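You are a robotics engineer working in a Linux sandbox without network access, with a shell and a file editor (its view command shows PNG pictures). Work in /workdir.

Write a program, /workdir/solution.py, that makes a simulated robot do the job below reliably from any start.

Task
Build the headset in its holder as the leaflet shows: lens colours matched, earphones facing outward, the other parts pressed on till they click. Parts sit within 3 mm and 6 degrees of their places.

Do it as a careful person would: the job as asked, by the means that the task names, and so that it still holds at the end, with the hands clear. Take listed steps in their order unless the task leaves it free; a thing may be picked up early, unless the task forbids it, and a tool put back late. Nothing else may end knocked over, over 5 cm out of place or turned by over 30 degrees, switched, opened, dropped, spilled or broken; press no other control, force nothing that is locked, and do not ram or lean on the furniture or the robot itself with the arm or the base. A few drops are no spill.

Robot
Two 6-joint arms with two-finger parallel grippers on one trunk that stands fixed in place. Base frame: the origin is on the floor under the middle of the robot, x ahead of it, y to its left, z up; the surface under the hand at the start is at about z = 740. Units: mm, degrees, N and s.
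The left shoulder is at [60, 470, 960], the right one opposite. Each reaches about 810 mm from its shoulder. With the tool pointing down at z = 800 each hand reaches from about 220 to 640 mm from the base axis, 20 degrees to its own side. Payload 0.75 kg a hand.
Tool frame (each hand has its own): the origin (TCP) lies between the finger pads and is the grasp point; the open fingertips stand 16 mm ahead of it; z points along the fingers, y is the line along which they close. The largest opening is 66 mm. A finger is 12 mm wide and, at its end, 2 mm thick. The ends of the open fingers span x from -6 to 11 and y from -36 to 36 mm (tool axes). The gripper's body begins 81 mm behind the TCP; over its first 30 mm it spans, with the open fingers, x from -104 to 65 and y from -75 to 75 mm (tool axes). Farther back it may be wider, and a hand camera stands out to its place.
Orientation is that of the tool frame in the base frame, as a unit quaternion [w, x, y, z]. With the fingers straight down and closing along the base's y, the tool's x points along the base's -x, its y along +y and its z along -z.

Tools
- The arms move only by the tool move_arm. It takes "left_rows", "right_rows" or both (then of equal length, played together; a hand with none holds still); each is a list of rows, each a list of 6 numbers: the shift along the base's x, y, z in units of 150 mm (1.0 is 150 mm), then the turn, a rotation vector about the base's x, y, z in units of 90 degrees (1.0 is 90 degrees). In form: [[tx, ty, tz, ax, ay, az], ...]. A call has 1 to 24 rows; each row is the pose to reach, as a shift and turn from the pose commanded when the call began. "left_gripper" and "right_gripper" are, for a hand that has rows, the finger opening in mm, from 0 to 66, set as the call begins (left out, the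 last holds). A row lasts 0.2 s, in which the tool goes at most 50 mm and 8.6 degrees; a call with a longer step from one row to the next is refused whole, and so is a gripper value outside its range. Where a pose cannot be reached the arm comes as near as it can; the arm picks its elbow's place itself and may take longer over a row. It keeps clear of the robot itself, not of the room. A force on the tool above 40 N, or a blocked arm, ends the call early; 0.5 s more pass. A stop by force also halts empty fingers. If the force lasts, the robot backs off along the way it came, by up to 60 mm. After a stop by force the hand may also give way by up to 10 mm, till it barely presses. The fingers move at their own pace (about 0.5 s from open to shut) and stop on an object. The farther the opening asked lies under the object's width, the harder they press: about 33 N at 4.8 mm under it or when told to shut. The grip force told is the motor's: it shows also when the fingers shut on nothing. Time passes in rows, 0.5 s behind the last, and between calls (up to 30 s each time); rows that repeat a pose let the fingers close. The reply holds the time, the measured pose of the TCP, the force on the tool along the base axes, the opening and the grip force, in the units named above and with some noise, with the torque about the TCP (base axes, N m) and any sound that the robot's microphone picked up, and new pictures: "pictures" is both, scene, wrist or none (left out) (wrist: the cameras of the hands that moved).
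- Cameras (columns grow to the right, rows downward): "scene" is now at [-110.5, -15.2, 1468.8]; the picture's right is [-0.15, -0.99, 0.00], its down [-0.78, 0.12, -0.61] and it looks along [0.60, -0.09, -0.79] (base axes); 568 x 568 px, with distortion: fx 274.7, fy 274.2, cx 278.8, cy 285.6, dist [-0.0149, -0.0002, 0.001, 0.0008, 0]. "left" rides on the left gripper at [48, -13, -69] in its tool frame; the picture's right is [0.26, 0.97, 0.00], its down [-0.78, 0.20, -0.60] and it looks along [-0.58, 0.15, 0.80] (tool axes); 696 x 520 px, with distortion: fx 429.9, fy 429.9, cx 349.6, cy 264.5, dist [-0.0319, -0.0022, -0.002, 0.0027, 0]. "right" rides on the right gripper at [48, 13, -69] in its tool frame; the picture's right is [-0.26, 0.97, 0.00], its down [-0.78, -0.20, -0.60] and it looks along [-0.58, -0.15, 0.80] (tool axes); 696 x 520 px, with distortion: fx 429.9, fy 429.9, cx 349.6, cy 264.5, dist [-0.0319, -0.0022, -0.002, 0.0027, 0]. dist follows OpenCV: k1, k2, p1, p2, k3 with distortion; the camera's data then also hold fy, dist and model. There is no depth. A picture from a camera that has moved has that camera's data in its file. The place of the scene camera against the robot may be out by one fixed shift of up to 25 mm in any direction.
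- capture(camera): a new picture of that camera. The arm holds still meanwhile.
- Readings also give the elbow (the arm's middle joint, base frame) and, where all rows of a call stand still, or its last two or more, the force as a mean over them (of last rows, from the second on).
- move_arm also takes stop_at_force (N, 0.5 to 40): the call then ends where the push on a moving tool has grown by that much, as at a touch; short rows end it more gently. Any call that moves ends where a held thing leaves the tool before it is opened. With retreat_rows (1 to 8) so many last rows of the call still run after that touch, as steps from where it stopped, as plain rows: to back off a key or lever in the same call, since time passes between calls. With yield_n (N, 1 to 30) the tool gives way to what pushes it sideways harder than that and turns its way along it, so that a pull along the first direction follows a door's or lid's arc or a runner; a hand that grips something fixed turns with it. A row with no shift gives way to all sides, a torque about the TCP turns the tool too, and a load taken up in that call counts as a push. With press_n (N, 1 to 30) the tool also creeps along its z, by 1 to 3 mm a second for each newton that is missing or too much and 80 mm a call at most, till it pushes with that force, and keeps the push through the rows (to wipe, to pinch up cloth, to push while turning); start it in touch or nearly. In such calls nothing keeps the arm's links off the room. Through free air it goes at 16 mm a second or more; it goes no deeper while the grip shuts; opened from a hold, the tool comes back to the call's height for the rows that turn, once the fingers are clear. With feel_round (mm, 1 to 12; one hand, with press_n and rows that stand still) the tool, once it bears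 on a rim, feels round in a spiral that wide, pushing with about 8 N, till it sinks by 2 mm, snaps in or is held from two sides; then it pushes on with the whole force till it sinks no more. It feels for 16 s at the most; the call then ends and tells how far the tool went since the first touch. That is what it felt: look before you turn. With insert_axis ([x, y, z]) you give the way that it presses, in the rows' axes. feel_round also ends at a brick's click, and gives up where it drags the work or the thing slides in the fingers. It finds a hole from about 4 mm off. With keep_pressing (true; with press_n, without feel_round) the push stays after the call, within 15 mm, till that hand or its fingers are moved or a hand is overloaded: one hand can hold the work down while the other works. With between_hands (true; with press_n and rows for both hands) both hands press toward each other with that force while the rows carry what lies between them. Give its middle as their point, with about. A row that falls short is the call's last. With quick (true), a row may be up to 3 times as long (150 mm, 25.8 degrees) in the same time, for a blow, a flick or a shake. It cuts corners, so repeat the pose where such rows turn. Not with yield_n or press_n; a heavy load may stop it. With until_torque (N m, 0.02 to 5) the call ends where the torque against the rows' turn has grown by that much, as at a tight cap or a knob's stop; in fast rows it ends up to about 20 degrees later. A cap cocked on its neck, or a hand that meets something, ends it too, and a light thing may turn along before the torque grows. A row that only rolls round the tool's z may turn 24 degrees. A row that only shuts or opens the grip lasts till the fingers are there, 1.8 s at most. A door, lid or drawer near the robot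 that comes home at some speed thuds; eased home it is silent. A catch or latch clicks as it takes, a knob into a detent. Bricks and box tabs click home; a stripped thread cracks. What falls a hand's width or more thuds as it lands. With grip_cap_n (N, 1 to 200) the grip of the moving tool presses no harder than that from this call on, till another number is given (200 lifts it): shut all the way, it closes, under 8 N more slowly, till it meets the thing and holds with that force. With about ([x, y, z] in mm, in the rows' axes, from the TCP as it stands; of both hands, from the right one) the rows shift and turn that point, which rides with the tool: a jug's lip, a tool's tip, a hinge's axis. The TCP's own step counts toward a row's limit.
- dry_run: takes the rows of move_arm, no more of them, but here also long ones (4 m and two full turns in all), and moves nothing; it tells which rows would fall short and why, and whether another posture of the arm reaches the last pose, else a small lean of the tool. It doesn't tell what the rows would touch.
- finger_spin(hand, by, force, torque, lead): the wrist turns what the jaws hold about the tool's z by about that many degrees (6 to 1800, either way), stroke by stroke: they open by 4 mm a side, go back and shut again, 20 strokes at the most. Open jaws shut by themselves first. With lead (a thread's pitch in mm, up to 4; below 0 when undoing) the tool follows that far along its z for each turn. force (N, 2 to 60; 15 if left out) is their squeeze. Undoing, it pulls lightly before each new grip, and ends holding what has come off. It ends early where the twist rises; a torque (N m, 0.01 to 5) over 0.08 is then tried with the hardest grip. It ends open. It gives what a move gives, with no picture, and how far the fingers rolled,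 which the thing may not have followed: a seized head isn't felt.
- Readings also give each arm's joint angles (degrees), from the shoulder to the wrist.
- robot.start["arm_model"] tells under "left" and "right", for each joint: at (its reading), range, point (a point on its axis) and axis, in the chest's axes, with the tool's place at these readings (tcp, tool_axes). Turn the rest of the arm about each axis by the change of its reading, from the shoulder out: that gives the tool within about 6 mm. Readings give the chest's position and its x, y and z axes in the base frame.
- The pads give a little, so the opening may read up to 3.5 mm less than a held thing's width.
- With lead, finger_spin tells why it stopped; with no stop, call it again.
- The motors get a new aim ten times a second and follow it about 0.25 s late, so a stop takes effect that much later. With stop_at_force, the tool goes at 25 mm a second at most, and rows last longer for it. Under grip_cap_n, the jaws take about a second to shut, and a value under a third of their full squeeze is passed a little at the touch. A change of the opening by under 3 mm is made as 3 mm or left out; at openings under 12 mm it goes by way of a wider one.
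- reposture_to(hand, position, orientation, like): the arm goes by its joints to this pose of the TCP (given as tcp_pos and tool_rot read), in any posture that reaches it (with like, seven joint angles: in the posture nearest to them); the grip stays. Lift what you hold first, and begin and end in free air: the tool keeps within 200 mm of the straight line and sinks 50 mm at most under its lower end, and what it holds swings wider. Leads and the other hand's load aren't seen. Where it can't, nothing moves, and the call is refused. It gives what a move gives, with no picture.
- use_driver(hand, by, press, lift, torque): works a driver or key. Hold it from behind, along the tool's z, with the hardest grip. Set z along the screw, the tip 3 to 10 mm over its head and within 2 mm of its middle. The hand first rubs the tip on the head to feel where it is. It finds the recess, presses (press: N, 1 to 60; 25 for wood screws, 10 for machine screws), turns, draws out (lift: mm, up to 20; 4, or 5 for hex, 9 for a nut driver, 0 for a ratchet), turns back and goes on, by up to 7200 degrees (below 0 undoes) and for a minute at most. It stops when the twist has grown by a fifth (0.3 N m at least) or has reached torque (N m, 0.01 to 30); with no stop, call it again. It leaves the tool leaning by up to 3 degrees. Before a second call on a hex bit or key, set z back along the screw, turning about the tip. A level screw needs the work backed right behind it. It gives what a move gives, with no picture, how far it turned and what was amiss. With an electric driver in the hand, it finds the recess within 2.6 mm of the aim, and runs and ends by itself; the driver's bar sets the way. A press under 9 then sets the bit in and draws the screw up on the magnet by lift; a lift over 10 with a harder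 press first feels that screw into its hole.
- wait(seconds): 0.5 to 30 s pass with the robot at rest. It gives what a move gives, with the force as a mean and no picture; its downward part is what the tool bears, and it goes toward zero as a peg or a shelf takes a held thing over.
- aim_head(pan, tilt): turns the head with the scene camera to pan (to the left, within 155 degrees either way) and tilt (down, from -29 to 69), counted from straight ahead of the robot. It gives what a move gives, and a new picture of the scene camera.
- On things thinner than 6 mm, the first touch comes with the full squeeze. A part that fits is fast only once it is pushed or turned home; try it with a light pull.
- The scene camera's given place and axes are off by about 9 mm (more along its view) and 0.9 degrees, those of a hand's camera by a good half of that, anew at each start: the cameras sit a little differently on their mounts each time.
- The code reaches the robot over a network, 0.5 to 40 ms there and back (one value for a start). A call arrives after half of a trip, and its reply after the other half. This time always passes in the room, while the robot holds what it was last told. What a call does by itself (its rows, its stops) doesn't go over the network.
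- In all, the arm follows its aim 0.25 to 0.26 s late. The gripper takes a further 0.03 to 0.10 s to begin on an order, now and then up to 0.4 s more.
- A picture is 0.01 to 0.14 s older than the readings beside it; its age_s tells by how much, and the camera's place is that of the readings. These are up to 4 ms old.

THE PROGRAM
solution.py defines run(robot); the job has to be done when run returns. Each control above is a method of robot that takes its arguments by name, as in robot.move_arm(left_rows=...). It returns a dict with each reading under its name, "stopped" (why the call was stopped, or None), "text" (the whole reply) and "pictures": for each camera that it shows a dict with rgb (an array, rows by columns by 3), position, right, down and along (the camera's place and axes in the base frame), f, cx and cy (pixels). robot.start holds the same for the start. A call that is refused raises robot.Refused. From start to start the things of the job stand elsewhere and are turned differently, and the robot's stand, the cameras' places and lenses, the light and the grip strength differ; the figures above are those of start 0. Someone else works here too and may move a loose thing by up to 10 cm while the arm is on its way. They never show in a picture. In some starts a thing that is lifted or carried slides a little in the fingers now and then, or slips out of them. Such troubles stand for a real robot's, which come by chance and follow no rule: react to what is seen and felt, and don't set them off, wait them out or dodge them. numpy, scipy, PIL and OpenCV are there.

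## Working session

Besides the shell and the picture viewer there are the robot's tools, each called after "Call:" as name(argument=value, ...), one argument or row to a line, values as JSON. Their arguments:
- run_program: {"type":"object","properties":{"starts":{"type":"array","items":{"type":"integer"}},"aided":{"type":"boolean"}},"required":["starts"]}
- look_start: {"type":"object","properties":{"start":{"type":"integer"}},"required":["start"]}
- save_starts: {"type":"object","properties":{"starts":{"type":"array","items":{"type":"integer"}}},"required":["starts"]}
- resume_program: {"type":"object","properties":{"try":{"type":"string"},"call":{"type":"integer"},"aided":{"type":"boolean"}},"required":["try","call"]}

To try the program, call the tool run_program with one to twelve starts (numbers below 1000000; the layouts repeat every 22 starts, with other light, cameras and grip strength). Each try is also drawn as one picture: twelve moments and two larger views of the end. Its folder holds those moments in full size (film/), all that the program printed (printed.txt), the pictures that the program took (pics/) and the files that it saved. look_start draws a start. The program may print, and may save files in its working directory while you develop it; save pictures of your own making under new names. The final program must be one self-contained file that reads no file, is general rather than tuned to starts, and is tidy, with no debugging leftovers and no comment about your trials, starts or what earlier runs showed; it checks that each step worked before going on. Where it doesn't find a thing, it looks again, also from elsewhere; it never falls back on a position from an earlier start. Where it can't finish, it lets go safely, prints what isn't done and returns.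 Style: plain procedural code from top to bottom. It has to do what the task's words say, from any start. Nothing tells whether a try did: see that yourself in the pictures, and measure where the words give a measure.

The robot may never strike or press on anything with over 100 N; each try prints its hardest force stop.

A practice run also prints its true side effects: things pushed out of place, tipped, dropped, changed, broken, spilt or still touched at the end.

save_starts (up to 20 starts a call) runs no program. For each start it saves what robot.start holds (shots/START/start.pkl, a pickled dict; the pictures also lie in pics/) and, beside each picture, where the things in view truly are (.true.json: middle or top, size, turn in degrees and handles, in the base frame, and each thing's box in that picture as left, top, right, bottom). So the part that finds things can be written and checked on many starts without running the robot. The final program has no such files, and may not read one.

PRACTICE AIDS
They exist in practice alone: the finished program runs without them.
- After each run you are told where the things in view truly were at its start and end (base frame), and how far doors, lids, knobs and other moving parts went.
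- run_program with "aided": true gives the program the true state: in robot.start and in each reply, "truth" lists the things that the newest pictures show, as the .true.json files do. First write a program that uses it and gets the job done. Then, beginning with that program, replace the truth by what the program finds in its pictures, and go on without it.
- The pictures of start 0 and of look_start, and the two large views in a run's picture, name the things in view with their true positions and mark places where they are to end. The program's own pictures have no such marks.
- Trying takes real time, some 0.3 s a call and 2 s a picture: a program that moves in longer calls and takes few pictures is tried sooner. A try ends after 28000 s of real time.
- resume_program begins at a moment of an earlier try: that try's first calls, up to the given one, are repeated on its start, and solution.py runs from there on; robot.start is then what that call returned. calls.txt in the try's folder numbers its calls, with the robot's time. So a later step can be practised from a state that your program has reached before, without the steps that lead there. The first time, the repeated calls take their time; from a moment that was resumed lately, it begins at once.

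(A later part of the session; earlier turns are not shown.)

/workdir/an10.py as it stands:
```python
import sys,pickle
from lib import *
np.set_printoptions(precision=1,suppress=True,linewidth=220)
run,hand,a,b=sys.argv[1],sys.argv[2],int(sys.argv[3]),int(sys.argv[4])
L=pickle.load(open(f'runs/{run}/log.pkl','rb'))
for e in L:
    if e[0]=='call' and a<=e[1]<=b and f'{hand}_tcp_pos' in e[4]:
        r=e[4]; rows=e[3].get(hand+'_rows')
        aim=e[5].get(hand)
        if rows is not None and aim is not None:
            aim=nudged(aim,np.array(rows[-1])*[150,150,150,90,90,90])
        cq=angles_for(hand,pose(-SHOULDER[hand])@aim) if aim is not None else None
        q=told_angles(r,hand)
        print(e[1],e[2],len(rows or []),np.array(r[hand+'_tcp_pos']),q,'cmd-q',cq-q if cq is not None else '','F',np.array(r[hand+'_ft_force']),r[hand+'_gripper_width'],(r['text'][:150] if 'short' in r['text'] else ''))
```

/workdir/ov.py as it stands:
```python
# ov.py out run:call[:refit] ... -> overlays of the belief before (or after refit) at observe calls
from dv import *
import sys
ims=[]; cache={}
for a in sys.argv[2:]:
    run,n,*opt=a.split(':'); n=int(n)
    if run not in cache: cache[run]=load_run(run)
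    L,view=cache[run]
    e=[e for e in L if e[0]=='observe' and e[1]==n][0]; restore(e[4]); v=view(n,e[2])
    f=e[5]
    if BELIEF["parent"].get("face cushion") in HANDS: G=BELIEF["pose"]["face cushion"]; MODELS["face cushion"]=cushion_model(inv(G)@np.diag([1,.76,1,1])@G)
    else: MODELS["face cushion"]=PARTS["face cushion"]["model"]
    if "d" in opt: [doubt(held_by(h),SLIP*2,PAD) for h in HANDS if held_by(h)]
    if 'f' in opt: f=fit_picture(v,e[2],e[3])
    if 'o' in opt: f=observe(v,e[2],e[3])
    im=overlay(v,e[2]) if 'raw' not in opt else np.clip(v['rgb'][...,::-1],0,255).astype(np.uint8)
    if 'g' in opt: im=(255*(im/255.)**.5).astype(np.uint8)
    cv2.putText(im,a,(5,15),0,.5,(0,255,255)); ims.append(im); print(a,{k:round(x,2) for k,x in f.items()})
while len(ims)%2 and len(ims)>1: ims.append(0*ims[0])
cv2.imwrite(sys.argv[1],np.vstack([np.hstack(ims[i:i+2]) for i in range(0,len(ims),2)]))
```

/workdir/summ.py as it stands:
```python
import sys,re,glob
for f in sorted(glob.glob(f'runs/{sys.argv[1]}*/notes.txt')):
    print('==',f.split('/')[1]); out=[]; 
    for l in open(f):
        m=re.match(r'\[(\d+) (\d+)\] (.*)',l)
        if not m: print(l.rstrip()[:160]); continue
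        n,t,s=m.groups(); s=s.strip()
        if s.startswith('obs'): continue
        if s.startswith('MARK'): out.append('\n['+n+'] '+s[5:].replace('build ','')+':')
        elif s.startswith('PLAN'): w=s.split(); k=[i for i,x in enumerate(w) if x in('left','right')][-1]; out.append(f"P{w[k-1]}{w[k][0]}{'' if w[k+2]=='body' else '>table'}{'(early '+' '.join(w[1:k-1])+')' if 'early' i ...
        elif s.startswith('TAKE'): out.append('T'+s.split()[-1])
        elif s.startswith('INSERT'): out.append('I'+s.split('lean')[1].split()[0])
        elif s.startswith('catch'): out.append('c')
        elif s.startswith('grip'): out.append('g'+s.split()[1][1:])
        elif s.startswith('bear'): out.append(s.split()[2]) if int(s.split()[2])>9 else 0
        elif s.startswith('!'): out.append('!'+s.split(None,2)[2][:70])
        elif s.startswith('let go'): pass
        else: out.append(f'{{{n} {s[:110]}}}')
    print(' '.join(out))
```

Call:
run_program(
  starts=[3,5,8,9,14,15,18,19],
  aided=true,
)

```text
start 3: the program ran to its end; ended at 881 s after 535 calls; force stops 0; side effects: none; picture: runs/019_start3/film.png
truly, at the start (base frame, mm): earphone middle [616.0, -142.0, 758.0], turned -154.0 degrees; earphone middle [323.0, -118.0, 758.0], turned 77.0 degrees; nose guard middle [632.0, -208.0, 747.0], turned -161.0 degrees; blue lens barrel middle [309.0, 89.0, 753.0], turned 43.0 degrees; orange lens barrel middle [533.0, 84.0, 753.0], turned 12.0 degrees; blue lens ring middle [615.0, -41.0, 745.0], turned 24.0 degrees; orange lens ring middle [331.0, -295.0, 745.0], turned 78.0 degrees; face cushion middle [510.0, 209.0, 759.0], turned 160.0 degrees; strap arm middle [417.0, -243.0, 808.0], turned 0.0 degrees; strap arm middle [477.0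, -243.0, 808.0], turned 0.0 degrees; head band middle [631.0, -355.0, 761.0], turned 44.0 degrees; strap dial middle [362.0, -188.0, 747.0], turned 95.0 degrees; headset body middle [497.0, -65.0, 777.0], turned -90.0 degrees; short divider middle [557.0, -630.0, 766.0], turned -90.0 degrees; short divider middle [597.0, -630.0, 766.0], turned -90.0 degrees
truly, at the end (base frame, mm): earphone middle [496.0, -158.0, 856.0], turned -90.0 degrees; earphone middle [496.0, 27.0, 856.0], turned 89.0 degrees; nose guard middle [462.0, -66.0, 800.0], turned 89.0 degrees; blue lens barrel middle [499.0, -34.0, 801.0], turned 14.0 degrees; orange lens barrel middle [499.0, -98.0, 801.0], turned 145.0 degrees; blue lens ring middle [499.0, -34.0, 814.0], turned -31.0 degrees; orange lens ring middle [499.0, -98.0, 814.0], turned -161.0 degrees; face cushion middle [496.0, -66.0, 807.0], turned -90.0 degrees; strap arm middle [496.0, 21.0, 852.0], turned -91.0 degrees; strap arm middle [496.0, -153.0, 852.0], turned 90.0 degrees; head band middle [496.0, -66.0, 943.0], turned 90.0 degrees; strap dial middle [496.0, -66.0, 985.0], turned -144.0 degrees; short divider middle [557.0, -630.0, 766.0], turned -90.0 degrees; short divider middle [597.0, -630.0, 766.0], turned -90.0 degrees

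start 5: the program ran to its end; ended at 670 s after 429 calls; force stops 0; side effects: none; picture: runs/019_start5/film.png
truly, at the start (base frame, mm): earphone middle [375.0, -43.0, 758.0], turned 154.0 degrees; earphone middle [367.0, -173.0, 758.0], turned -44.0 degrees; nose guard middle [307.0, -122.0, 747.0], turned -11.0 degrees; blue lens barrel middle [370.0, 371.0, 753.0], turned -30.0 degrees; orange lens barrel middle [347.0, 32.0, 753.0], turned -158.0 degrees; blue lens ring middle [291.0, 147.0, 745.0], turned 145.0 degrees; orange lens ring middle [381.0, 109.0, 745.0], turned -156.0 degrees; face cushion middle [416.0, 259.0, 759.0], turned 169.0 degrees; strap arm middle [417.0, -143.0, 808.0], turned 0.0 degrees; strap arm middle [477.0, -143.0, 808.0], turned 0.0 degrees; head band middle [567.0, -194.0, 761.0], turned -92.0 degrees; strap dial middle [300.0, -193.0, 747.0], turned -138.0 degrees; headset body middle [497.0, 35.0, 777.0], turned -90.0 degrees
truly, at the end (base frame, mm): earphone middle [496.0, 127.0, 856.0], turned 91.0 degrees; earphone middle [496.0, -59.0, 856.0], turned -90.0 degrees; nose guard middle [462.0, 34.0, 800.0], turned -89.0 degrees; blue lens barrel middle [499.0, 66.0, 801.0], turned 90.0 degrees; orange lens barrel middle [499.0, 2.0, 801.0], turned 174.0 degrees; blue lens ring middle [499.0, 66.0, 814.0], turned -63.0 degrees; orange lens ring middle [499.0, 2.0, 814.0], turned -72.0 degrees; face cushion middle [496.0, 34.0, 807.0], turned -90.0 degrees; strap arm middle [496.0, 121.0, 852.0], turned 91.0 degrees; strap arm middle [496.0, -53.0, 852.0], turned -90.0 degrees; head band middle [496.0, 34.0, 943.0], turned 90.0 degrees; strap dial middle [496.0, 34.0, 985.0], turned 149.0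 degrees; short divider middle [557.0, -530.0, 766.0], turned -90.0 degrees; short divider middle [597.0, -530.0, 766.0], turned -90.0 degrees; long divider middle [637.0, -530.0, 766.0], turned -90.0 degrees

start 8: the program ran to its end; ended at 784 s after 382 calls; force stops 0; side effects: none; picture: runs/019_start8/film.png
truly, at the start (base frame, mm): earphone middle [349.0, -229.0, 758.0], turned -9.0 degrees; earphone middle [409.0, -308.0, 758.0], turned 124.0 degrees; nose guard middle [387.0, -143.0, 749.0], turned 97.0 degrees; blue lens barrel middle [350.0, 351.0, 753.0], turned -160.0 degrees; orange lens barrel middle [358.0, 147.0, 753.0], turned -57.0 degrees; blue lens ring middle [371.0, 46.0, 745.0], turned -147.0 degrees; orange lens ring middle [284.0, -76.0, 745.0], turned 127.0 degrees; face cushion middle [493.0, 306.0, 759.0], turned 180.0 degrees; strap arm middle [417.0, -143.0, 808.0], turned 0.0 degrees; strap arm middle [477.0, -143.0, 808.0], turned 0.0 degrees; head band middle [639.0, -187.0, 761.0], turned -9.0 degrees; strap dial middle [548.0, 192.0, 747.0], turned -105.0 degrees; headset body middle [497.0, 35.0, 777.0], turned -90.0 degrees
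truly, at the end (base frame, mm): earphone middle [349.0, -229.0, 758.0], turned -9.0 degrees; earphone middle [409.0, -308.0, 758.0], turned 124.0 degrees; nose guard middle [387.0, -143.0, 749.0], turned 97.0 degrees; blue lens barrel middle [350.0, 351.0, 753.0], turned -160.0 degrees; orange lens barrel middle [348.0, 146.0, 753.0], turned -59.0 degrees; blue lens ring middle [371.0, 46.0, 745.0], turned -147.0 degrees; orange lens ring middle [284.0, -76.0, 745.0], turned 127.0 degrees; face cushion middle [493.0, 306.0, 759.0], turned 180.0 degrees; strap arm middle [417.0, -143.0, 808.0], turned 0.0 degrees; strap arm middle [477.0, -143.0, 808.0], turned 0.0 degrees; head band middle [639.0, -187.0, 761.0], turned -9.0 degrees; strap dial middle [548.0, 192.0, 747.0], turned -105.0 degrees; short divider middle [557.0, -530.0, 766.0], turned -90.0 degrees; short divider middle [597.0, -530.0, 766.0], turned -90.0 degrees; long divider middle [637.0, -530.0, 766.0], turned -90.0 degrees
Not done: nose guard, blue lens barrel, orange lens barrel, blue lens ring, orange lens ring, face cushion, left strap arm, right strap arm, left earphone, right earphone, head band, strap dial (the nose guard hasn't come to its place).

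start 9: the program ran to its end; ended at 712 s after 476 calls; force stops 0; side effects: none; picture: runs/019_start9/film.png
truly, at the start (base frame, mm): earphone middle [581.0, -110.0, 758.0], turned -99.0 degrees; earphone middle [282.0, -225.0, 758.0], turned -76.0 degrees; nose guard middle [372.0, -56.0, 747.0], turned 25.0 degrees; blue lens barrel middle [375.0, 152.0, 753.0], turned -132.0 degrees; orange lens barrel middle [320.0, 66.0, 753.0], turned 40.0 degrees; blue lens ring middle [352.0, 318.0, 745.0], turned -15.0 degrees; orange lens ring middle [624.0, 100.0, 745.0], turned 168.0 degrees; face cushion middle [515.0, 281.0, 759.0], turned 79.0 degrees; strap arm middle [417.0, -143.0, 808.0], turned 0.0 degrees; strap arm middle [477.0, -143.0, 808.0], turned 0.0 degrees; head band middle [468.0, -287.0, 761.0], turned -177.0 degrees; strap dial middle [305.0, 214.0, 747.0], turned -117.0 degrees; headset body middle [497.0, 35.0, 777.0], turned -90.0 degrees
truly, at the end (base frame, mm): earphone middle [497.0, 128.0, 856.0], turned 91.0 degrees; earphone middle [497.0, -57.0, 856.0], turned -90.0 degrees; nose guard middle [463.0, 36.0, 800.0], turned 89.0 degrees; blue lens barrel middle [500.0, 67.0, 801.0], turned -102.0 degrees; orange lens barrel middle [500.0, 3.0, 801.0], turned 146.0 degrees; blue lens ring middle [500.0, 67.0, 814.0], turned 165.0 degrees; orange lens ring middle [500.0, 3.0, 814.0], turned -179.0 degrees; face cushion middle [497.0, 35.0, 807.0], turned -90.0 degrees; strap arm middle [497.0, 122.0, 852.0], turned 91.0 degrees; strap arm middle [497.0, -52.0, 852.0], turned -90.0 degrees; head band middle [497.0, 35.0, 943.0], turned 90.0 degrees; strap dial middle [497.0, 35.0, 985.0], turned 3.0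 degrees; short divider middle [557.0, -530.0, 766.0], turned -90.0 degrees; short divider middle [597.0, -530.0, 766.0], turned -90.0 degrees; long divider middle [637.0, -530.0, 766.0], turned -90.0 degrees

start 14: the program ran to its end; ended at 763 s after 496 calls; force stops 0; side effects: none; picture: runs/019_start14/film.png
truly, at the start (base frame, mm): earphone middle [451.0, -122.0, 758.0], turned 26.0 degrees; earphone middle [672.0, -155.0, 758.0], turned -164.0 degrees; nose guard middle [536.0, 151.0, 747.0], turned 6.0 degrees; blue lens barrel middle [352.0, 137.0, 753.0], turned -22.0 degrees; orange lens barrel middle [644.0, 142.0, 753.0], turned 146.0 degrees; blue lens ring middle [437.0, -34.0, 745.0], turned 6.0 degrees; orange lens ring middle [365.0, 30.0, 745.0], turned -166.0 degrees; face cushion middle [411.0, 276.0, 759.0], turned 155.0 degrees; strap arm middle [467.0, -193.0, 808.0], turned 0.0 degrees; strap arm middle [527.0, -193.0, 808.0], turned 0.0 degrees; head band middle [505.0, -393.0, 761.0], turned -165.0 degrees; strap dial middle [569.0, 206.0, 747.0], turned 75.0 degrees; headset body middle [547.0, -15.0, 777.0], turned -90.0 degrees
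truly, at the end (base frame, mm): earphone middle [546.0, 78.0, 856.0], turned 90.0 degrees; earphone middle [546.0, -107.0, 856.0], turned -90.0 degrees; nose guard middle [512.0, -14.0, 800.0], turned 90.0 degrees; blue lens barrel middle [549.0, 18.0, 801.0], turned 83.0 degrees; orange lens barrel middle [549.0, -46.0, 801.0], turned 147.0 degrees; blue lens ring middle [549.0, 18.0, 814.0], turned -23.0 degrees; orange lens ring middle [549.0, -46.0, 814.0], turned 135.0 degrees; face cushion middle [546.0, -14.0, 807.0], turned -90.0 degrees; strap arm middle [546.0, 73.0, 852.0], turned 90.0 degrees; strap arm middle [546.0, -101.0, 852.0], turned -90.0 degrees; head band middle [546.0, -14.0, 943.0], turned 90.0 degrees; strap dial middle [546.0, -14.0, 985.0], turned 73.0 degrees; short divider middle [607.0, -580.0, 766.0], turned -90.0 degrees; short divider middle [647.0, -580.0, 766.0], turned -90.0 degrees

start 15: the program ran to its end; ended at 930 s after 568 calls; force stops 0; side effects: none; picture: runs/019_start15/film.png
truly, at the start (base frame, mm): earphone middle [373.0, -278.0, 758.0], turned 0.0 degrees; earphone middle [435.0, -28.0, 758.0], turned -175.0 degrees; nose guard middle [410.0, -192.0, 747.0], turned -66.0 degrees; blue lens barrel middle [364.0, 45.0, 753.0], turned -145.0 degrees; orange lens barrel middle [435.0, 218.0, 753.0], turned 72.0 degrees; blue lens ring middle [393.0, -116.0, 745.0], turned 29.0 degrees; orange lens ring middle [444.0, 52.0, 745.0], turned 130.0 degrees; face cushion middle [612.0, 213.0, 759.0], turned 123.0 degrees; strap arm middle [467.0, -193.0, 808.0], turned 0.0 degrees; strap arm middle [527.0, -193.0, 808.0], turned 0.0 degrees; head band middle [626.0, -270.0, 761.0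], turned 78.0 degrees; strap dial middle [659.0, -86.0, 747.0], turned -75.0 degrees; headset body middle [547.0, -15.0, 777.0], turned -90.0 degrees
truly, at the end (base frame, mm): earphone middle [548.0, 77.0, 856.0], turned 88.0 degrees; earphone middle [546.0, -108.0, 856.0], turned -90.0 degrees; nose guard middle [513.0, -15.0, 800.0], turned -91.0 degrees; blue lens barrel middle [550.0, 17.0, 801.0], turned 129.0 degrees; orange lens barrel middle [550.0, -47.0, 801.0], turned 132.0 degrees; blue lens ring middle [550.0, 17.0, 814.0], turned 44.0 degrees; orange lens ring middle [550.0, -47.0, 814.0], turned 117.0 degrees; face cushion middle [547.0, -15.0, 807.0], turned -91.0 degrees; strap arm middle [547.0, 72.0, 852.0], turned -92.0 degrees; strap arm middle [546.0, -102.0, 852.0], turned -90.0 degrees; head band middle [547.0, -15.0, 943.0], turned 89.0 degrees; strap dial middle [547.0, -15.0, 985.0], turned -72.0 degrees; short divider middle [607.0, -580.0, 766.0], turned -90.0 degrees; short divider middle [647.0, -580.0, 766.0], turned -90.0 degrees

start 18: the program ran to its end; ended at 816 s after 497 calls; force stops 0; side effects: none; picture: runs/019_start18/film.png
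truly, at the start (base frame, mm): earphone middle [348.0, -22.0, 758.0], turned 124.0 degrees; earphone middle [307.0, 147.0, 758.0], turned -99.0 degrees; nose guard middle [625.0, 72.0, 747.0], turned 126.0 degrees; blue lens barrel middle [333.0, 394.0, 753.0], turned -177.0 degrees; orange lens barrel middle [577.0, 283.0, 753.0], turned -22.0 degrees; blue lens ring middle [320.0, 305.0, 745.0], turned -135.0 degrees; orange lens ring middle [297.0, -128.0, 745.0], turned 77.0 degrees; face cushion middle [451.0, 293.0, 759.0], turned 119.0 degrees; strap arm middle [417.0, -93.0, 808.0], turned 0.0 degrees; strap arm middle [477.0, -93.0, 808.0], turned 0.0 degrees; head band middle [572.0, -237.0, 761.0], turned 66.0 degrees; strap dial middle [431.0, -270.0, 747.0], turned -138.0 degrees; headset body middle [497.0, 85.0, 777.0], turned -90.0 degrees
truly, at the end (base frame, mm): earphone middle [496.0, -9.0, 856.0], turned -90.0 degrees; earphone middle [496.0, 177.0, 856.0], turned 90.0 degrees; nose guard middle [462.0, 84.0, 800.0], turned 90.0 degrees; blue lens barrel middle [499.0, 116.0, 801.0], turned 4.0 degrees; orange lens barrel middle [499.0, 52.0, 801.0], turned 37.0 degrees; blue lens ring middle [499.0, 116.0, 814.0], turned 89.0 degrees; orange lens ring middle [499.0, 52.0, 814.0], turned 107.0 degrees; face cushion middle [496.0, 84.0, 807.0], turned -90.0 degrees; strap arm middle [496.0, 171.0, 852.0], turned 90.0 degrees; strap arm middle [496.0, -3.0, 852.0], turned -90.0 degrees; head band middle [496.0, 84.0, 943.0], turned 90.0 degrees; strap dial middle [496.0, 84.0, 985.0], turned 162.0 degrees; short divider middle [557.0, -480.0, 766.0], turned -90.0 degrees; short divider middle [597.0, -480.0, 766.0], turned -90.0 degrees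; long divider middle [637.0, -480.0, 766.0], turned -90.0 degrees

start 19: the program ran to its end; ended at 634 s after 387 calls; force stops 0; side effects: hs arm0 is still touched; picture: runs/019_start19/film.png
truly, at the start (base frame, mm): earphone middle [359.0, -139.0, 758.0], turned -105.0 degrees; earphone middle [298.0, 126.0, 758.0], turned 131.0 degrees; nose guard middle [527.0, -219.0, 747.0], turned -6.0 degrees; blue lens barrel middle [455.0, 297.0, 753.0], turned 30.0 degrees; orange lens barrel middle [362.0, 219.0, 753.0], turned 101.0 degrees; blue lens ring middle [607.0, -2.0, 745.0], turned -111.0 degrees; orange lens ring middle [338.0, 32.0, 745.0], turned -135.0 degrees; face cushion middle [496.0, 175.0, 759.0], turned 3.0 degrees; strap arm middle [417.0, -193.0, 808.0], turned 0.0 degrees; strap arm middle [477.0, -193.0, 808.0], turned 0.0 degrees; head band middle [556.0, -333.0, 761.0], turned 176.0 degrees; strap dial middle [613.0, -113.0, 747.0], turned -103.0 degrees; headset body middle [497.0, -15.0, 777.0], turned -90.0 degrees
truly, at the end (base frame, mm): earphone middle [359.0, -139.0, 758.0], turned -105.0 degrees; earphone middle [298.0, 126.0, 758.0], turned 131.0 degrees; nose guard middle [464.0, -15.0, 800.0], turned -90.0 degrees; blue lens barrel middle [501.0, 17.0, 801.0], turned 149.0 degrees; blue lens ring middle [501.0, 17.0, 814.0], turned -141.0 degrees; face cushion middle [498.0, -15.0, 807.0], turned -90.0 degrees; strap arm middle [417.0, -198.0, 853.0], turned 1.0 degrees; strap arm middle [477.0, -193.0, 808.0], turned 0.0 degrees; head band middle [556.0, -333.0, 761.0], turned 176.0 degrees; headset body middle [498.0, -15.0, 777.0], turned -90.0 degrees; short divider middle [557.0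, -580.0, 766.0], turned -90.0 degrees; short divider middle [597.0, -580.0, 766.0], turned -90.0 degrees; long divider middle [637.0, -580.0, 766.0], turned -90.0 degrees; leaflet middle [758.0, 100.0, 873.0], turned -90.0 degrees
Not done: left strap arm, right strap arm, left earphone, right earphone, head band, strap dial (the left strap arm doesn't go in).
The hands aren't clear: the left strap arm doesn't go in.
```

```bash
cd /workdir && python3 summ.py 019 > v/s.txt; awk '/^==/{p=($2!~/start8$/ && $2!~/start19$/)} p' v/s.txt | grep -E "==|\{|pop|c g[.0-9 ]+.*c " | cut -c1-520
```

```text
== 019_start14
{41 missing []} 
[57] nose guard: P11.9l>table T7 g.69 g.72 P8.88r>table T37 g.68 g.61 P4.12r T22 g.68 I25 g.62 c g.57 12 g.54 {125 POKE nose guard} 10 15 20 !snap 25 
[258] face cushion: P4.07l T22 g.77 I23 g.67 c g.45 g.56 {286 POKE face cushion} 10 !snap 10 
[457] strap dial: P4.9l T45 {461 TROUBLE the strap dial isn't where it was} {463 FIND strap dial [562. 211. 746.] <586,270,747 y74 t0 f740> <546,-16,777 y-90 t0 f748>} {465 found [578. 276. 747.] <586,270,747 y74 t0 f740> <546,-16,777 y-90 t0 f748> tilt 0} 
[465] strap dial: P4.81l T44 g.72 I43 g.7 c g.69 12 18 24 29 !snap 34 g.69 {496 END {'clicks': 10, 'pops': 0}}
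== 019_start15
{47 missing ['blue lens barrel']} 
[47] surveyed: {47 FIND blue lens barrel unknown <364,45,753 y-145 t0 f740>} {62 found [364.  44. 753.] <364,45,753 y-145 t0 f740> <547,-15,777 y-90 t0 f748> tilt 0} {62 STROKE strap dial (np.float64(7.5820222597339875), 'right strap arm', 'right', np.int64(209)) (array([ -0., -6} T37 g.78 g.79 {83 PUT BACK right strap arm} I37 g.78 c g.79 g.78 {100 FIND strap dial [ 659. -149.  747.] <658,-151,747 y-75 t0 f740> <547,-15,777 y-90 t0 f748>} {102 found [ 659. -149.  747.] <658,-151,747 y-75 t0 f740> <547,-15,777 y-90
[271] face cushion: P5.83l>table T15 g.74 g.75 P3.63l T29 g.56 I29 g.44 c g.45 g.44 {313 POKE face cushion} !snap 10 
[406] left earphone: P5.02r>table T0 {409 TROUBLE the left earphone isn't where it was} {411 FIND left earphone [ 375. -277.  758.] <422,-318,758 y0 t0 f740> <546,-15,777 y-90 t0 f748>} {413 found [ 424. -317.  758.] <422,-318,758 y0 t0 f740> <546,-15,777 y-90 t0 f748> tilt 0} 
[522] strap dial: P4.84r T44 g.73 I43 g.69 c g.65 12 g.63 g.69 c g.59 12 18 24 !snap 29 g.65 {568 END {'clicks': 10, 'pops': 0}}
== 019_start18
{41 missing []} 
[41] surveyed: {41 STROKE nose guard (np.float64(7.782954711347311), 'left strap arm', 'left', np.int64(89)) (array([ 7.81, 44.32} T37 g.6 g.64 {61 PUT BACK left strap arm} I37 g.61 c g.61 g.65 {77 FIND nose guard [633. 102. 747.] <630,113,747 y136 t90 f740> <497,85,777 y-90 t0 f748>} {79 found [632. 106. 747.] <630,113,747 y136 t90 f740> <497,85,777 y-90 t0 f748> tilt 89} 
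[257] face cushion: P2.78l T15 {259 TROUBLE the face cushion isn't where it was} {261 FIND face cushion [454. 288. 758.] <454,358,759 y119 t0 f740> <496,86,777 y-90 t0 f748>} {263 found [458. 353. 759.] <454,358,759 y119 t0 f740> <496,86,777 y-90 t0 f748> tilt 0} 
[263] face cushion: P2.81l T22 g.63 I22 g.45 c g.51 g.51 {291 POKE face cushion} 10 !snap 10 
[465] strap dial: P5.73r T52 g.68 I51 g.51 c g.31 12 18 24 !snap 29 g.59 {497 END {'clicks': 10, 'pops': 0}}
== 019_start3
{41 missing []} 
[41] surveyed: {41 STROKE blue lens ring (np.float64(8.40376460422075), 'left strap arm', 'right', np.int64(78)) (array([ 40.5 , } T44 g.64 g.63 {58 PUT BACK left strap arm} I45 g.64 c g.63 g.61 {73 FIND blue lens ring [ 657. -106.  745.] <650,-105,745 y15 t0 f740> <497,-65,777 y-90 t0 f748>} {75 found [ 656. -106.  745.] <650,-105,745 y15 t0 f740> <497,-65,777 y-90 t0 f748> tilt 0} P4.07r>table(early right earphone) T22 g.66 g.74 
[291] face cushion: P4.82l>table T0 g.71 g.77 P2.8r T22 g.6 I22 g.4 c g.48 g.48 {337 POKE face cushion} 10 !snap 10 
[505] strap dial: P2.55r T22 g.75 I23 g.75 c g.69 12 18 !snap 24 g.67 {535 END {'clicks': 10, 'pops': 0}}
== 019_start5
{41 missing []} 
[175] orange lens ring: P2.94l T22 {177 TROUBLE the orange lens ring isn't where it was} {179 FIND orange lens ring [378. 111. 745.] <313,85,745 y-157 t0 f740> <496,36,777 y-90 t0 f748>} {181 found [310.  86. 745.] <313,85,745 y-157 t0 f740> <496,36,777 y-90 t0 f748> tilt 0} 
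[210] face cushion: P3.26l T14 g.75 I14 g.48 c g.51 g.48 {236 POKE face cushion} !snap 
[398] strap dial: P4.59r T44 g.74 I44 g.59 c g.43 12 18 !snap 24 g.58 {429 END {'clicks': 10, 'pops': 0}}
== 019_start9
{43 missing []} 
[230] face cushion: P3.17l T15 g.59 I14 g.4 c g.47 g.45 {257 POKE face cushion} !snap 10 
[444] strap dial: P3.02l T29 g.78 I29 g.81 c g.82 12 18 !snap 24 g.81 {476 END {'clicks': 10, 'pops': 0}}
```

```bash
cd /workdir && awk '/^==/{p=($2~/start8$/)} p' v/s.txt | cut -c1-900 | head -8; awk '/^==/{p=($2~/start19$/)} p' v/s.txt | cut -c1-600
```

```text
== 019_start8
{47 missing ['nose guard']} 
[47] surveyed: {47 FIND nose guard unknown <387,-143,749 y97 t78 f740>} {63 found [238. 196. 747.] <387,-143,749 y97 t78 f740> <497,35,777 y-90 t0 f748> tilt 89} 
[63] nose guard: P9.62l>table T0 {65 TROUBLE the nose guard isn't where it was} {67 FIND nose guard [238. 196. 747.] <387,-143,749 y97 t78 f740> <497,35,777 y-90 t0 f748>} {83 found [237. 192. 747.] <387,-143,749 y97 t78 f740> <497,35,777 y-90 t0 f748> tilt 89} 
[83] nose guard: P9.62l>table T0 {85 TROUBLE the nose guard isn't where it was} {87 FIND nose guard [237. 192. 747.] <387,-143,749 y97 t78 f740> <497,35,777 y-90 t0 f748>} {103 found [237. 199. 747.] <387,-143,749 y97 t78 f740> <497,35,777 y-90 t0 f748> tilt 89} 
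[103] nose guard: P9.8l>table T15 {105 TROUBLE the nose guard isn't where it was} {107 FIND nose guard [237. 199. 747.] <387,-143,749 y97 t78 f740> <497,35,777 y-90 t0 f748>} {123 found [243. 185. 751.] <387,-143,749 y97 t78 f740> <497,35,777 y-90 t0 f748> tilt 90} 
[123] nose guard: P14.98l>table T37 {125 TROUBLE the nose guard isn't where it was} {127 FIND nose guard [243. 185. 751.] <387,-143,749 y97 t78 f740> <497,35,777 y-90 t0 f748>} {143 found [243. 182. 750.] <387,-143,749 y97 t78 f740> <497,35,777 y-90 t0 f748> tilt 113} 
[143] nose guard: Pinfl P4.33l>table(early orange lens barrel) T0 g.65 g.65 Pinfl P4.32l>table(early orange lens barrel) T0 g.59 g.6 Pinfl P4.35l>table(early orange lens barrel) T0 g.61 g.61 Pinfl P4.31l>table(early orange lens barrel) T0 g.67 g.66 Pinfl P4.3l>table(early orange lens barrel) T0 g.63 g.63 Pinfl P4.33l>table(early orange lens barrel) T0 g.58 g.56 {250 TROUBLE the nose guard hasn't come to its place} {252 FIND nose guard [243. 182. 750.] <387,-143,749 y97 t78 f740> <497,35,777 y-90 t0 f748>} {268 found [243. 183. 750.] <387,-143,749 y97 t78 f740> <497,35,777 y-90 t0 f748> tilt 113} 
== 019_start19
{47 missing []} 
[47] surveyed: {47 STROKE blue lens ring (np.float64(11.853750810791464), 'left strap arm', 'right', np.int64(209)) (array([ 27.7} T37 g.75 g.74 {65 PUT BACK left strap arm} I37 g.72 c g.75 g.74 {81 FIND blue lens ring [629. -68. 745.] <632,-73,745 y-116 t0 f740> <497,-15,777 y-90 t0 f748>} {83 found [629. -69. 745.] <632,-73,745 y-116 t0 f740> <497,-15,777 y-90 t0 f748> tilt 0} 
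[83] nose guard: P9.11r>table T37 g.64 g.47 P3.09l T22 g.67 I25 g.57 c g.52 12 18 !snap 24 g.53 
[129] blue lens barrel: P1.8l T22 g.74 I21 g.61 c g.63 12 18 24 !snap 29 g.62 
[159] orange lens barrel: P3.47l T37 g.58 I37 g.51 c g.41 12 !snap 18 g.39 
[185] blue lens ring: P7.06r T37 g.73 I37 g.78 c g.81 12 18 24 29 !snap 34 g.82 
[221] orange lens ring: P2.52r T22 g.67 I22 g.72 c g.75 12 !snap 18 g.74 
[249] face cushion: P2.86l T22 g.61 I22 g.38 c g.44 g.46 {274 POKE face cushion} 10 !snap 10 
[289] left strap arm: P5.15l T53 g.74 I53 g.8 c g.81 12 g.79 g.8 c g.8 12 g.8 g.77 c g.79 12 g.78 g.79 c g.78 12 g.77 g.77 {356 TROUBLE the left strap arm doesn't go in} {357 PUT BACK left strap arm} I55 g.71 {360 TROUBLE the left strap arm doesn't go in} {361 PUT BACK left strap arm} I56 g.7 {363 TROUBLE the left strap arm doesn't go in} {364 PUT BACK left strap arm} I56 g.7 c g.71 g.71 g.71 {378 TROUBLE the left strap arm doesn't go in} {379 PUT BACK left strap arm} I56 g.72 {381 TROUBLE the left strap arm doesn't go in} {382 PUT BACK left strap arm} I56 g.71 {384 TROUBLE the left strap arm 
```

```bash
cd /workdir && grep -v " obs " runs/019_start19/notes.txt | awk -F'[][ ]' '$2>=289 && $2<=364' | cut -c1-150 | head -34; grep -v " obs " runs/019_start19/notes.txt | awk -F'[][ ]' '$2>=356 && $2<=378' | cut -c1-150;  python3 an10.py 019_start19 left 298 316
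```

```text
[289 510] MARK build left strap arm
[289 510] PLAN left strap arm 5.15 left 475 body [ 0. 87. 48.] 
[289 510] TAKE left strap arm left 475 lean 53
[299 521]  grip 0.74 4.9 [ 407. -187.  839.] <409,-192,838 y0 t7 f774> <498,-15,777 y-90 t0 f748>
[299 521] INSERT left strap arm left lean 53 [ 57.  34.  87. -67.  46. -77.]
[302 532]  grip 0.8 4.9 [-0.   0.6 42.6  0.2  0.3  0. ] <499,73,893 y90 t1 f829> <498,-15,777 y-90 t0 f748>
[302 532]  catch [ 1. -1.]
[307 537]   bear l 4 [-1.  3.  5.] [-0.2  0.5 20.   6.   5.6 -0.1] <505,65,870 y90 t7 f805> <498,-15,777 y-90 t0 f748>
[308 539]   bear l 4 [-6.  6.  5.] [ 1.4 -2.  20.1  6.2  6.1 -0.1] <507,63,870 y90 t8 f805> <498,-15,777 y-90 t0 f748>
[309 541]   bear l 4 [ 4. -4.  2.] [ 3.  -2.8 18.7 -0.2 -0.3 -0. ] <501,69,870 y91 t2 f806> <498,-15,777 y-90 t0 f748>
[310 541]  grip 0.81 4.9 [ 1.6 -2.4 19.7  0.3  0.4  0.1] <501,69,870 y91 t2 f806> <498,-15,777 y-90 t0 f748>
[311 543]   bear l 7 [ 2. -4.  8.] [ 1.2 -1.7 19.8 -0.6 -0.2  0.4] <500,71,870 y91 t2 f806> <498,-15,777 y-90 t0 f748>
[312 545]   bear l 12 [ 2. -4.  9.] [ 0.7 -0.6 19.4 -0.9  0.4  0.6] <501,72,870 y91 t3 f806> <498,-15,777 y-90 t0 f748>
[313 547]   bear l 6 [-4.  6.  9.] [ 0.9 -1.  19.4 -1.2  0.5  1.1] <501,72,870 y92 t3 f806> <498,-15,777 y-90 t0 f748>
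[314 547]  grip 0.79 4.9 [-1.1 -1.4 20.1 -1.6  1.2  0.9] <501,72,870 y92 t3 f806> <498,-15,777 y-90 t0 f748>
[316 548]  grip 0.8 4.9 [-0.1 -0.9 25.8  0.4 -0.  -0.3] <501,70,876 y90 t3 f811> <498,-15,777 y-90 t0 f748>
[316 548]  catch [-1.  1.]
[321 554]   bear l 4 [-0. -0.  6.] [ 2.9 -3.8 20.6 -6.8 -6.5  0.2] <496,75,871 y90 t12 f805> <498,-15,777 y-90 t0 f748>
[322 556]   bear l 4 [ 3. -3.  1.] [-1.9  1.7 18.  -6.7 -6.   0.5] <492,80,868 y91 t11 f802> <498,-15,777 y-90 t0 f748>
[323 558]   bear l 4 [-5.  4.  7.] [-2.9  1.4 19.3 -0.  -0.1 -0. ] <497,73,869 y91 t3 f805> <498,-15,777 y-90 t0 f748>
[324 558]  grip 0.8 4.9 [-3.3  1.9 19.3 -0.  -0.3 -0.2] <497,73,869 y91 t3 f805> <498,-15,777 y-90 t0 f748>
[325 560]   bear l 7 [-0. -1.  6.] [-1.9 -0.7 19.4 -0.3  0.1  0.2] <499,71,870 y91 t2 f805> <498,-15,777 y-90 t0 f748>
[326 562]   bear l 12 [ 2. -5. 10.] [-1.9 -0.4 19.3 -0.8  0.5  0.5] <499,72,870 y91 t2 f805> <498,-15,777 y-90 t0 f748>
[327 564]   bear l 6 [-1. -1.  8.] [-1.7 -0.6 19.4 -1.1  0.6  0.7] <500,72,870 y92 t2 f805> <498,-15,777 y-90 t0 f748>
[328 564]  grip 0.8 4.9 [-2.8 -0.1 20.1 -0.9  1.   0.8] <500,72,870 y92 t2 f805> <498,-15,777 y-90 t0 f748>
[330 565]  grip 0.77 4.9 [-0.4  2.1 26.1  1.   0.3 -0.3] <502,71,875 y91 t3 f811> <498,-15,777 y-90 t0 f748>
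[330 565]  catch [ 1. -1.]
[334 569]   bear l 4 [ 0. -2.  7.] [-0.8 -0.5 21.7  5.8  5.8 -0.1] <507,63,870 y91 t6 f805> <498,-15,777 y-90 t0 f748>
[335 571]   bear l 4 [-6.  7.  6.] [ 1.2 -1.8 21.7  6.4  6.1 -0.1] <509,62,870 y91 t8 f805> <498,-15,777 y-90 t0 f748>
[336 573]   bear l 4 [ 4. -5.  2.] [ 3.  -2.4 20.4 -0.3  0.   0.2] <504,69,870 y91 t2 f806> <498,-15,777 y-90 t0 f748>
[337 573]  grip 0.79 4.9 [ 3.4 -1.5 20.6  0.2 -0.1  0.3] <504,69,870 y91 t2 f806> <498,-15,777 y-90 t0 f748>
[338 575]   bear l 7 [ 3. -2.  7.] [ 2.1  0.1 20.4 -0.7 -0.1  0.6] <503,71,870 y92 t3 f806> <498,-15,777 y-90 t0 f748>
[339 577]   bear l 12 [ 4. -3.  9.] [ 0.1  0.9 20.3 -0.8  0.5  0.8] <501,71,870 y92 t3 f806> <498,-15,777 y-90 t0 f748>
[340 579]   bear l 6 [-1.  4.  6.] [ 0.1  1.  20.2 -1.   0.7  1.4] <502,72,870 y92 t3 f806> <498,-15,777 y-90 t0 f748>
[356 596]  grip 0.77 4.9 [-1.1  1.  26.8  0.5  0.5  0. ] <501,71,876 y91 t2 f811> <498,-15,777 y-90 t0 f748>
[356 596] TROUBLE the left strap arm doesn't go in
[357 598] PUT BACK left strap arm
[357 598] INSERT left strap arm left lean 55 [ 55.  69.  29.  45.  39. 123.]
[360 608]  grip 0.71 4.9 [-0.1  2.1 38.   0.8 -0.2  0.3] <415,-197,844 y1 t2 f779> <498,-15,777 y-90 t0 f748>
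[360 608] TROUBLE the left strap arm doesn't go in
[361 609] PUT BACK left strap arm
[361 609] INSERT left strap arm left lean 56 [ 55.  69.  29.  46.  39. 122.]
[363 610]  grip 0.7 4.9 [ 1.8  1.9 41.8  0.2 -0.1  0.3] <417,-196,848 y1 t3 f783> <498,-15,777 y-90 t0 f748>
[363 610] TROUBLE the left strap arm doesn't go in
[364 612] PUT BACK left strap arm
[364 612] INSERT left strap arm left lean 56 [ 55.  69.  30.  47.  39. 122.]
[366 613]  grip 0.7 4.9 [ 0.5  0.3 43.  -0.3 -0.1  0.1] <416,-197,849 y1 t4 f785> <498,-15,777 y-90 t0 f748>
[366 613]  catch [-1.  1.]
[370 617]   bear l 4 [-3.  4.  4.] [ 2.6 -2.5 18.6 -6.3 -6.4 -0.1] <411,-194,825 y1 t11 f759> <498,-15,777 y-90 t0 f748>
[371 619]   bear l 4 [ 6. -9. -1.] [-0.   1.3 17.7 -6.4 -6.3 -0. ] <409,-190,824 y2 t12 f758> <498,-15,777 y-90 t0 f748>
[372 621]   bear l 4 [-7.  7.  6.] [ 0.8  3.8 19.2  0.2  0.4  0.1] <417,-195,825 y2 t4 f761> <498,-15,777 y-90 t0 f748>
[373 621]  grip 0.71 4.9 [ 1.2  3.3 19.1  0.   0.   0.3] <417,-195,825 y2 t4 f761> <498,-15,777 y-90 t0 f748>
[374 624]   bear l 7 [-4.  6.  5.] [ 1.3  2.  19.1  0.3 -0.4 -0.1] <416,-196,825 y1 t3 f761> <498,-15,777 y-90 t0 f748>
[375 625]   bear l 6 [-5.  5.  3.] [ 1.   2.5 19.3  0.5 -0.3 -0.1] <416,-196,826 y1 t3 f761> <498,-15,777 y-90 t0 f748>
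[376 625]  grip 0.71 4.9 [ 1.   3.  19.2  0.5 -0.2 -0.2] <416,-196,826 y1 t3 f761> <498,-15,777 y-90 t0 f748>
[378 626]  grip 0.71 4.9 [ 0.9  0.  29.6 -0.1  0.2  0.4] <416,-198,836 y2 t4 f771> <498,-15,777 y-90 t0 f748>
[378 626] TROUBLE the left strap arm doesn't go in
298 move_arm 4 [ 401.  -182.2  891. ] [ 56.8  61.3  36.7  36.   37.4 125.6] cmd-q [ 0.1 -2.9 -0.5  0.  -0.5  0.1] F [ 1.4  0.4 -4.5] 4.9 
300 move_arm 24 [446.5 -46.8 985.2] [ 57.   34.9  62.3 -17.8  44.2   8.9] cmd-q [ 0.2 -2.4  0.3 -0.8 -0.6  0.1] F [ 6.2 -8.9 -0.5] 4.9 
301 move_arm 21 [479.1  65.5 944.6] [ 57.2  30.5  84.4 -62.8  48.6 -84.6] cmd-q [ 0.1 -0.6 -0.6 -0.  -0.  -0.3] F [-1.9  3.5 -0.1] 4.9 
303 move_arm 3 [488.5  57.1 926.7] [ 56.5  36.3  74.6 -53.1  54.2 -98.8] cmd-q [-0.3 -0.4 -1.4  0.   0.3 -0.4] F [-5.6  6.1 -0.7] 4.9 
305 move_arm 2 [490.5  55.9 924.2] [ 56.5  37.1  73.6 -53.   54.5 -98.5] cmd-q [ 0.2 -0.5 -1.3  0.2  0.1 -0.3] F [-4.6  7.4  0.5] 4.9 
306 move_arm 2 [490.   54.2 925.1] [ 56.5  37.2  73.3 -52.7  54.6 -98.8] cmd-q [ 0.3 -1.1 -1.  -0.1 -0.1 -0.4] F [-3.6  5.4 -1. ] 4.9 
307 move_arm 7 [490.7  52.9 922.6] [ 56.6  37.4  73.6 -53.6  53.9 -97.8] cmd-q [ 0.  -0.3 -0.2  0.8  0.2 -0.1] F [-1.1  3.1  4.9] 4.9 
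308 move_arm 8 [493.3  50.1 922.7] [ 56.5  38.3  71.7 -52.5  54.6 -99.3] cmd-q [-0.1 -0.  -0.7  0.4 -0.1 -0.1] F [-5.9  6.1  5.1] 4.9 
309 move_arm 8 [480.9  62.  920.8] [ 57.3  33.2  84.8 -65.6  47.3 -80.2] cmd-q [ 0.4 -1.4  0.2  0.2 -0.4  0.3] F [ 4.1 -3.9  2.5] 4.9 
311 move_arm 7 [479.3  64.5 920.7] [ 57.3  32.6  86.2 -67.1  46.7 -77.7] cmd-q [-0.2 -0.6  0.5  0.9 -0.4  0.1] F [ 2.  -3.8  8.5] 4.9 
312 move_arm 7 [480.   66.2 920.5] [ 57.   32.3  86.3 -66.2  46.4 -78.2] cmd-q [ 0.1 -0.1  0.6  1.2 -0.   0.1] F [ 2.3 -3.6  9.4] 4.9 
313 move_arm 7 [480.3  66.2 920.5] [ 57.   32.5  86.  -65.9  46.7 -78. ] cmd-q [ 0.2  0.   0.2  0.2 -0.3  0.2] F [-3.5  5.5  8.9] 4.9 
315 move_arm 2 [478.9  62.9 926. ] [ 57.6  32.5  85.5 -67.   47.7 -79.5] cmd-q [ 0.4 -2.  -0.8 -0.4  0.3 -0.2] F [-0.4  0.8 -4.2] 4.9 
```

```bash
cd /workdir && OMP_NUM_THREADS=1 python3 ov.py v/a.png 019_start19:302:o:g 019_start19:304:o:g 019_start19:310:o:g 019_start19:314:o:g | cut -c1-250
```

```text
019_start19:302:o:g {'left strap arm': 0.8, 'face cushion': 0.66, 'strap dial': 0.82}
019_start19:304:o:g {'face cushion': 0.48, 'left strap arm': 0.83, 'orange lens ring': 0.81, 'strap dial': 0.81}
019_start19:310:o:g {'face cushion': 0.55, 'left strap arm': 0.81, 'strap dial': 0.81}
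019_start19:314:o:g {'face cushion': 0.54, 'left strap arm': 0.79, 'strap dial': 0.82}
```

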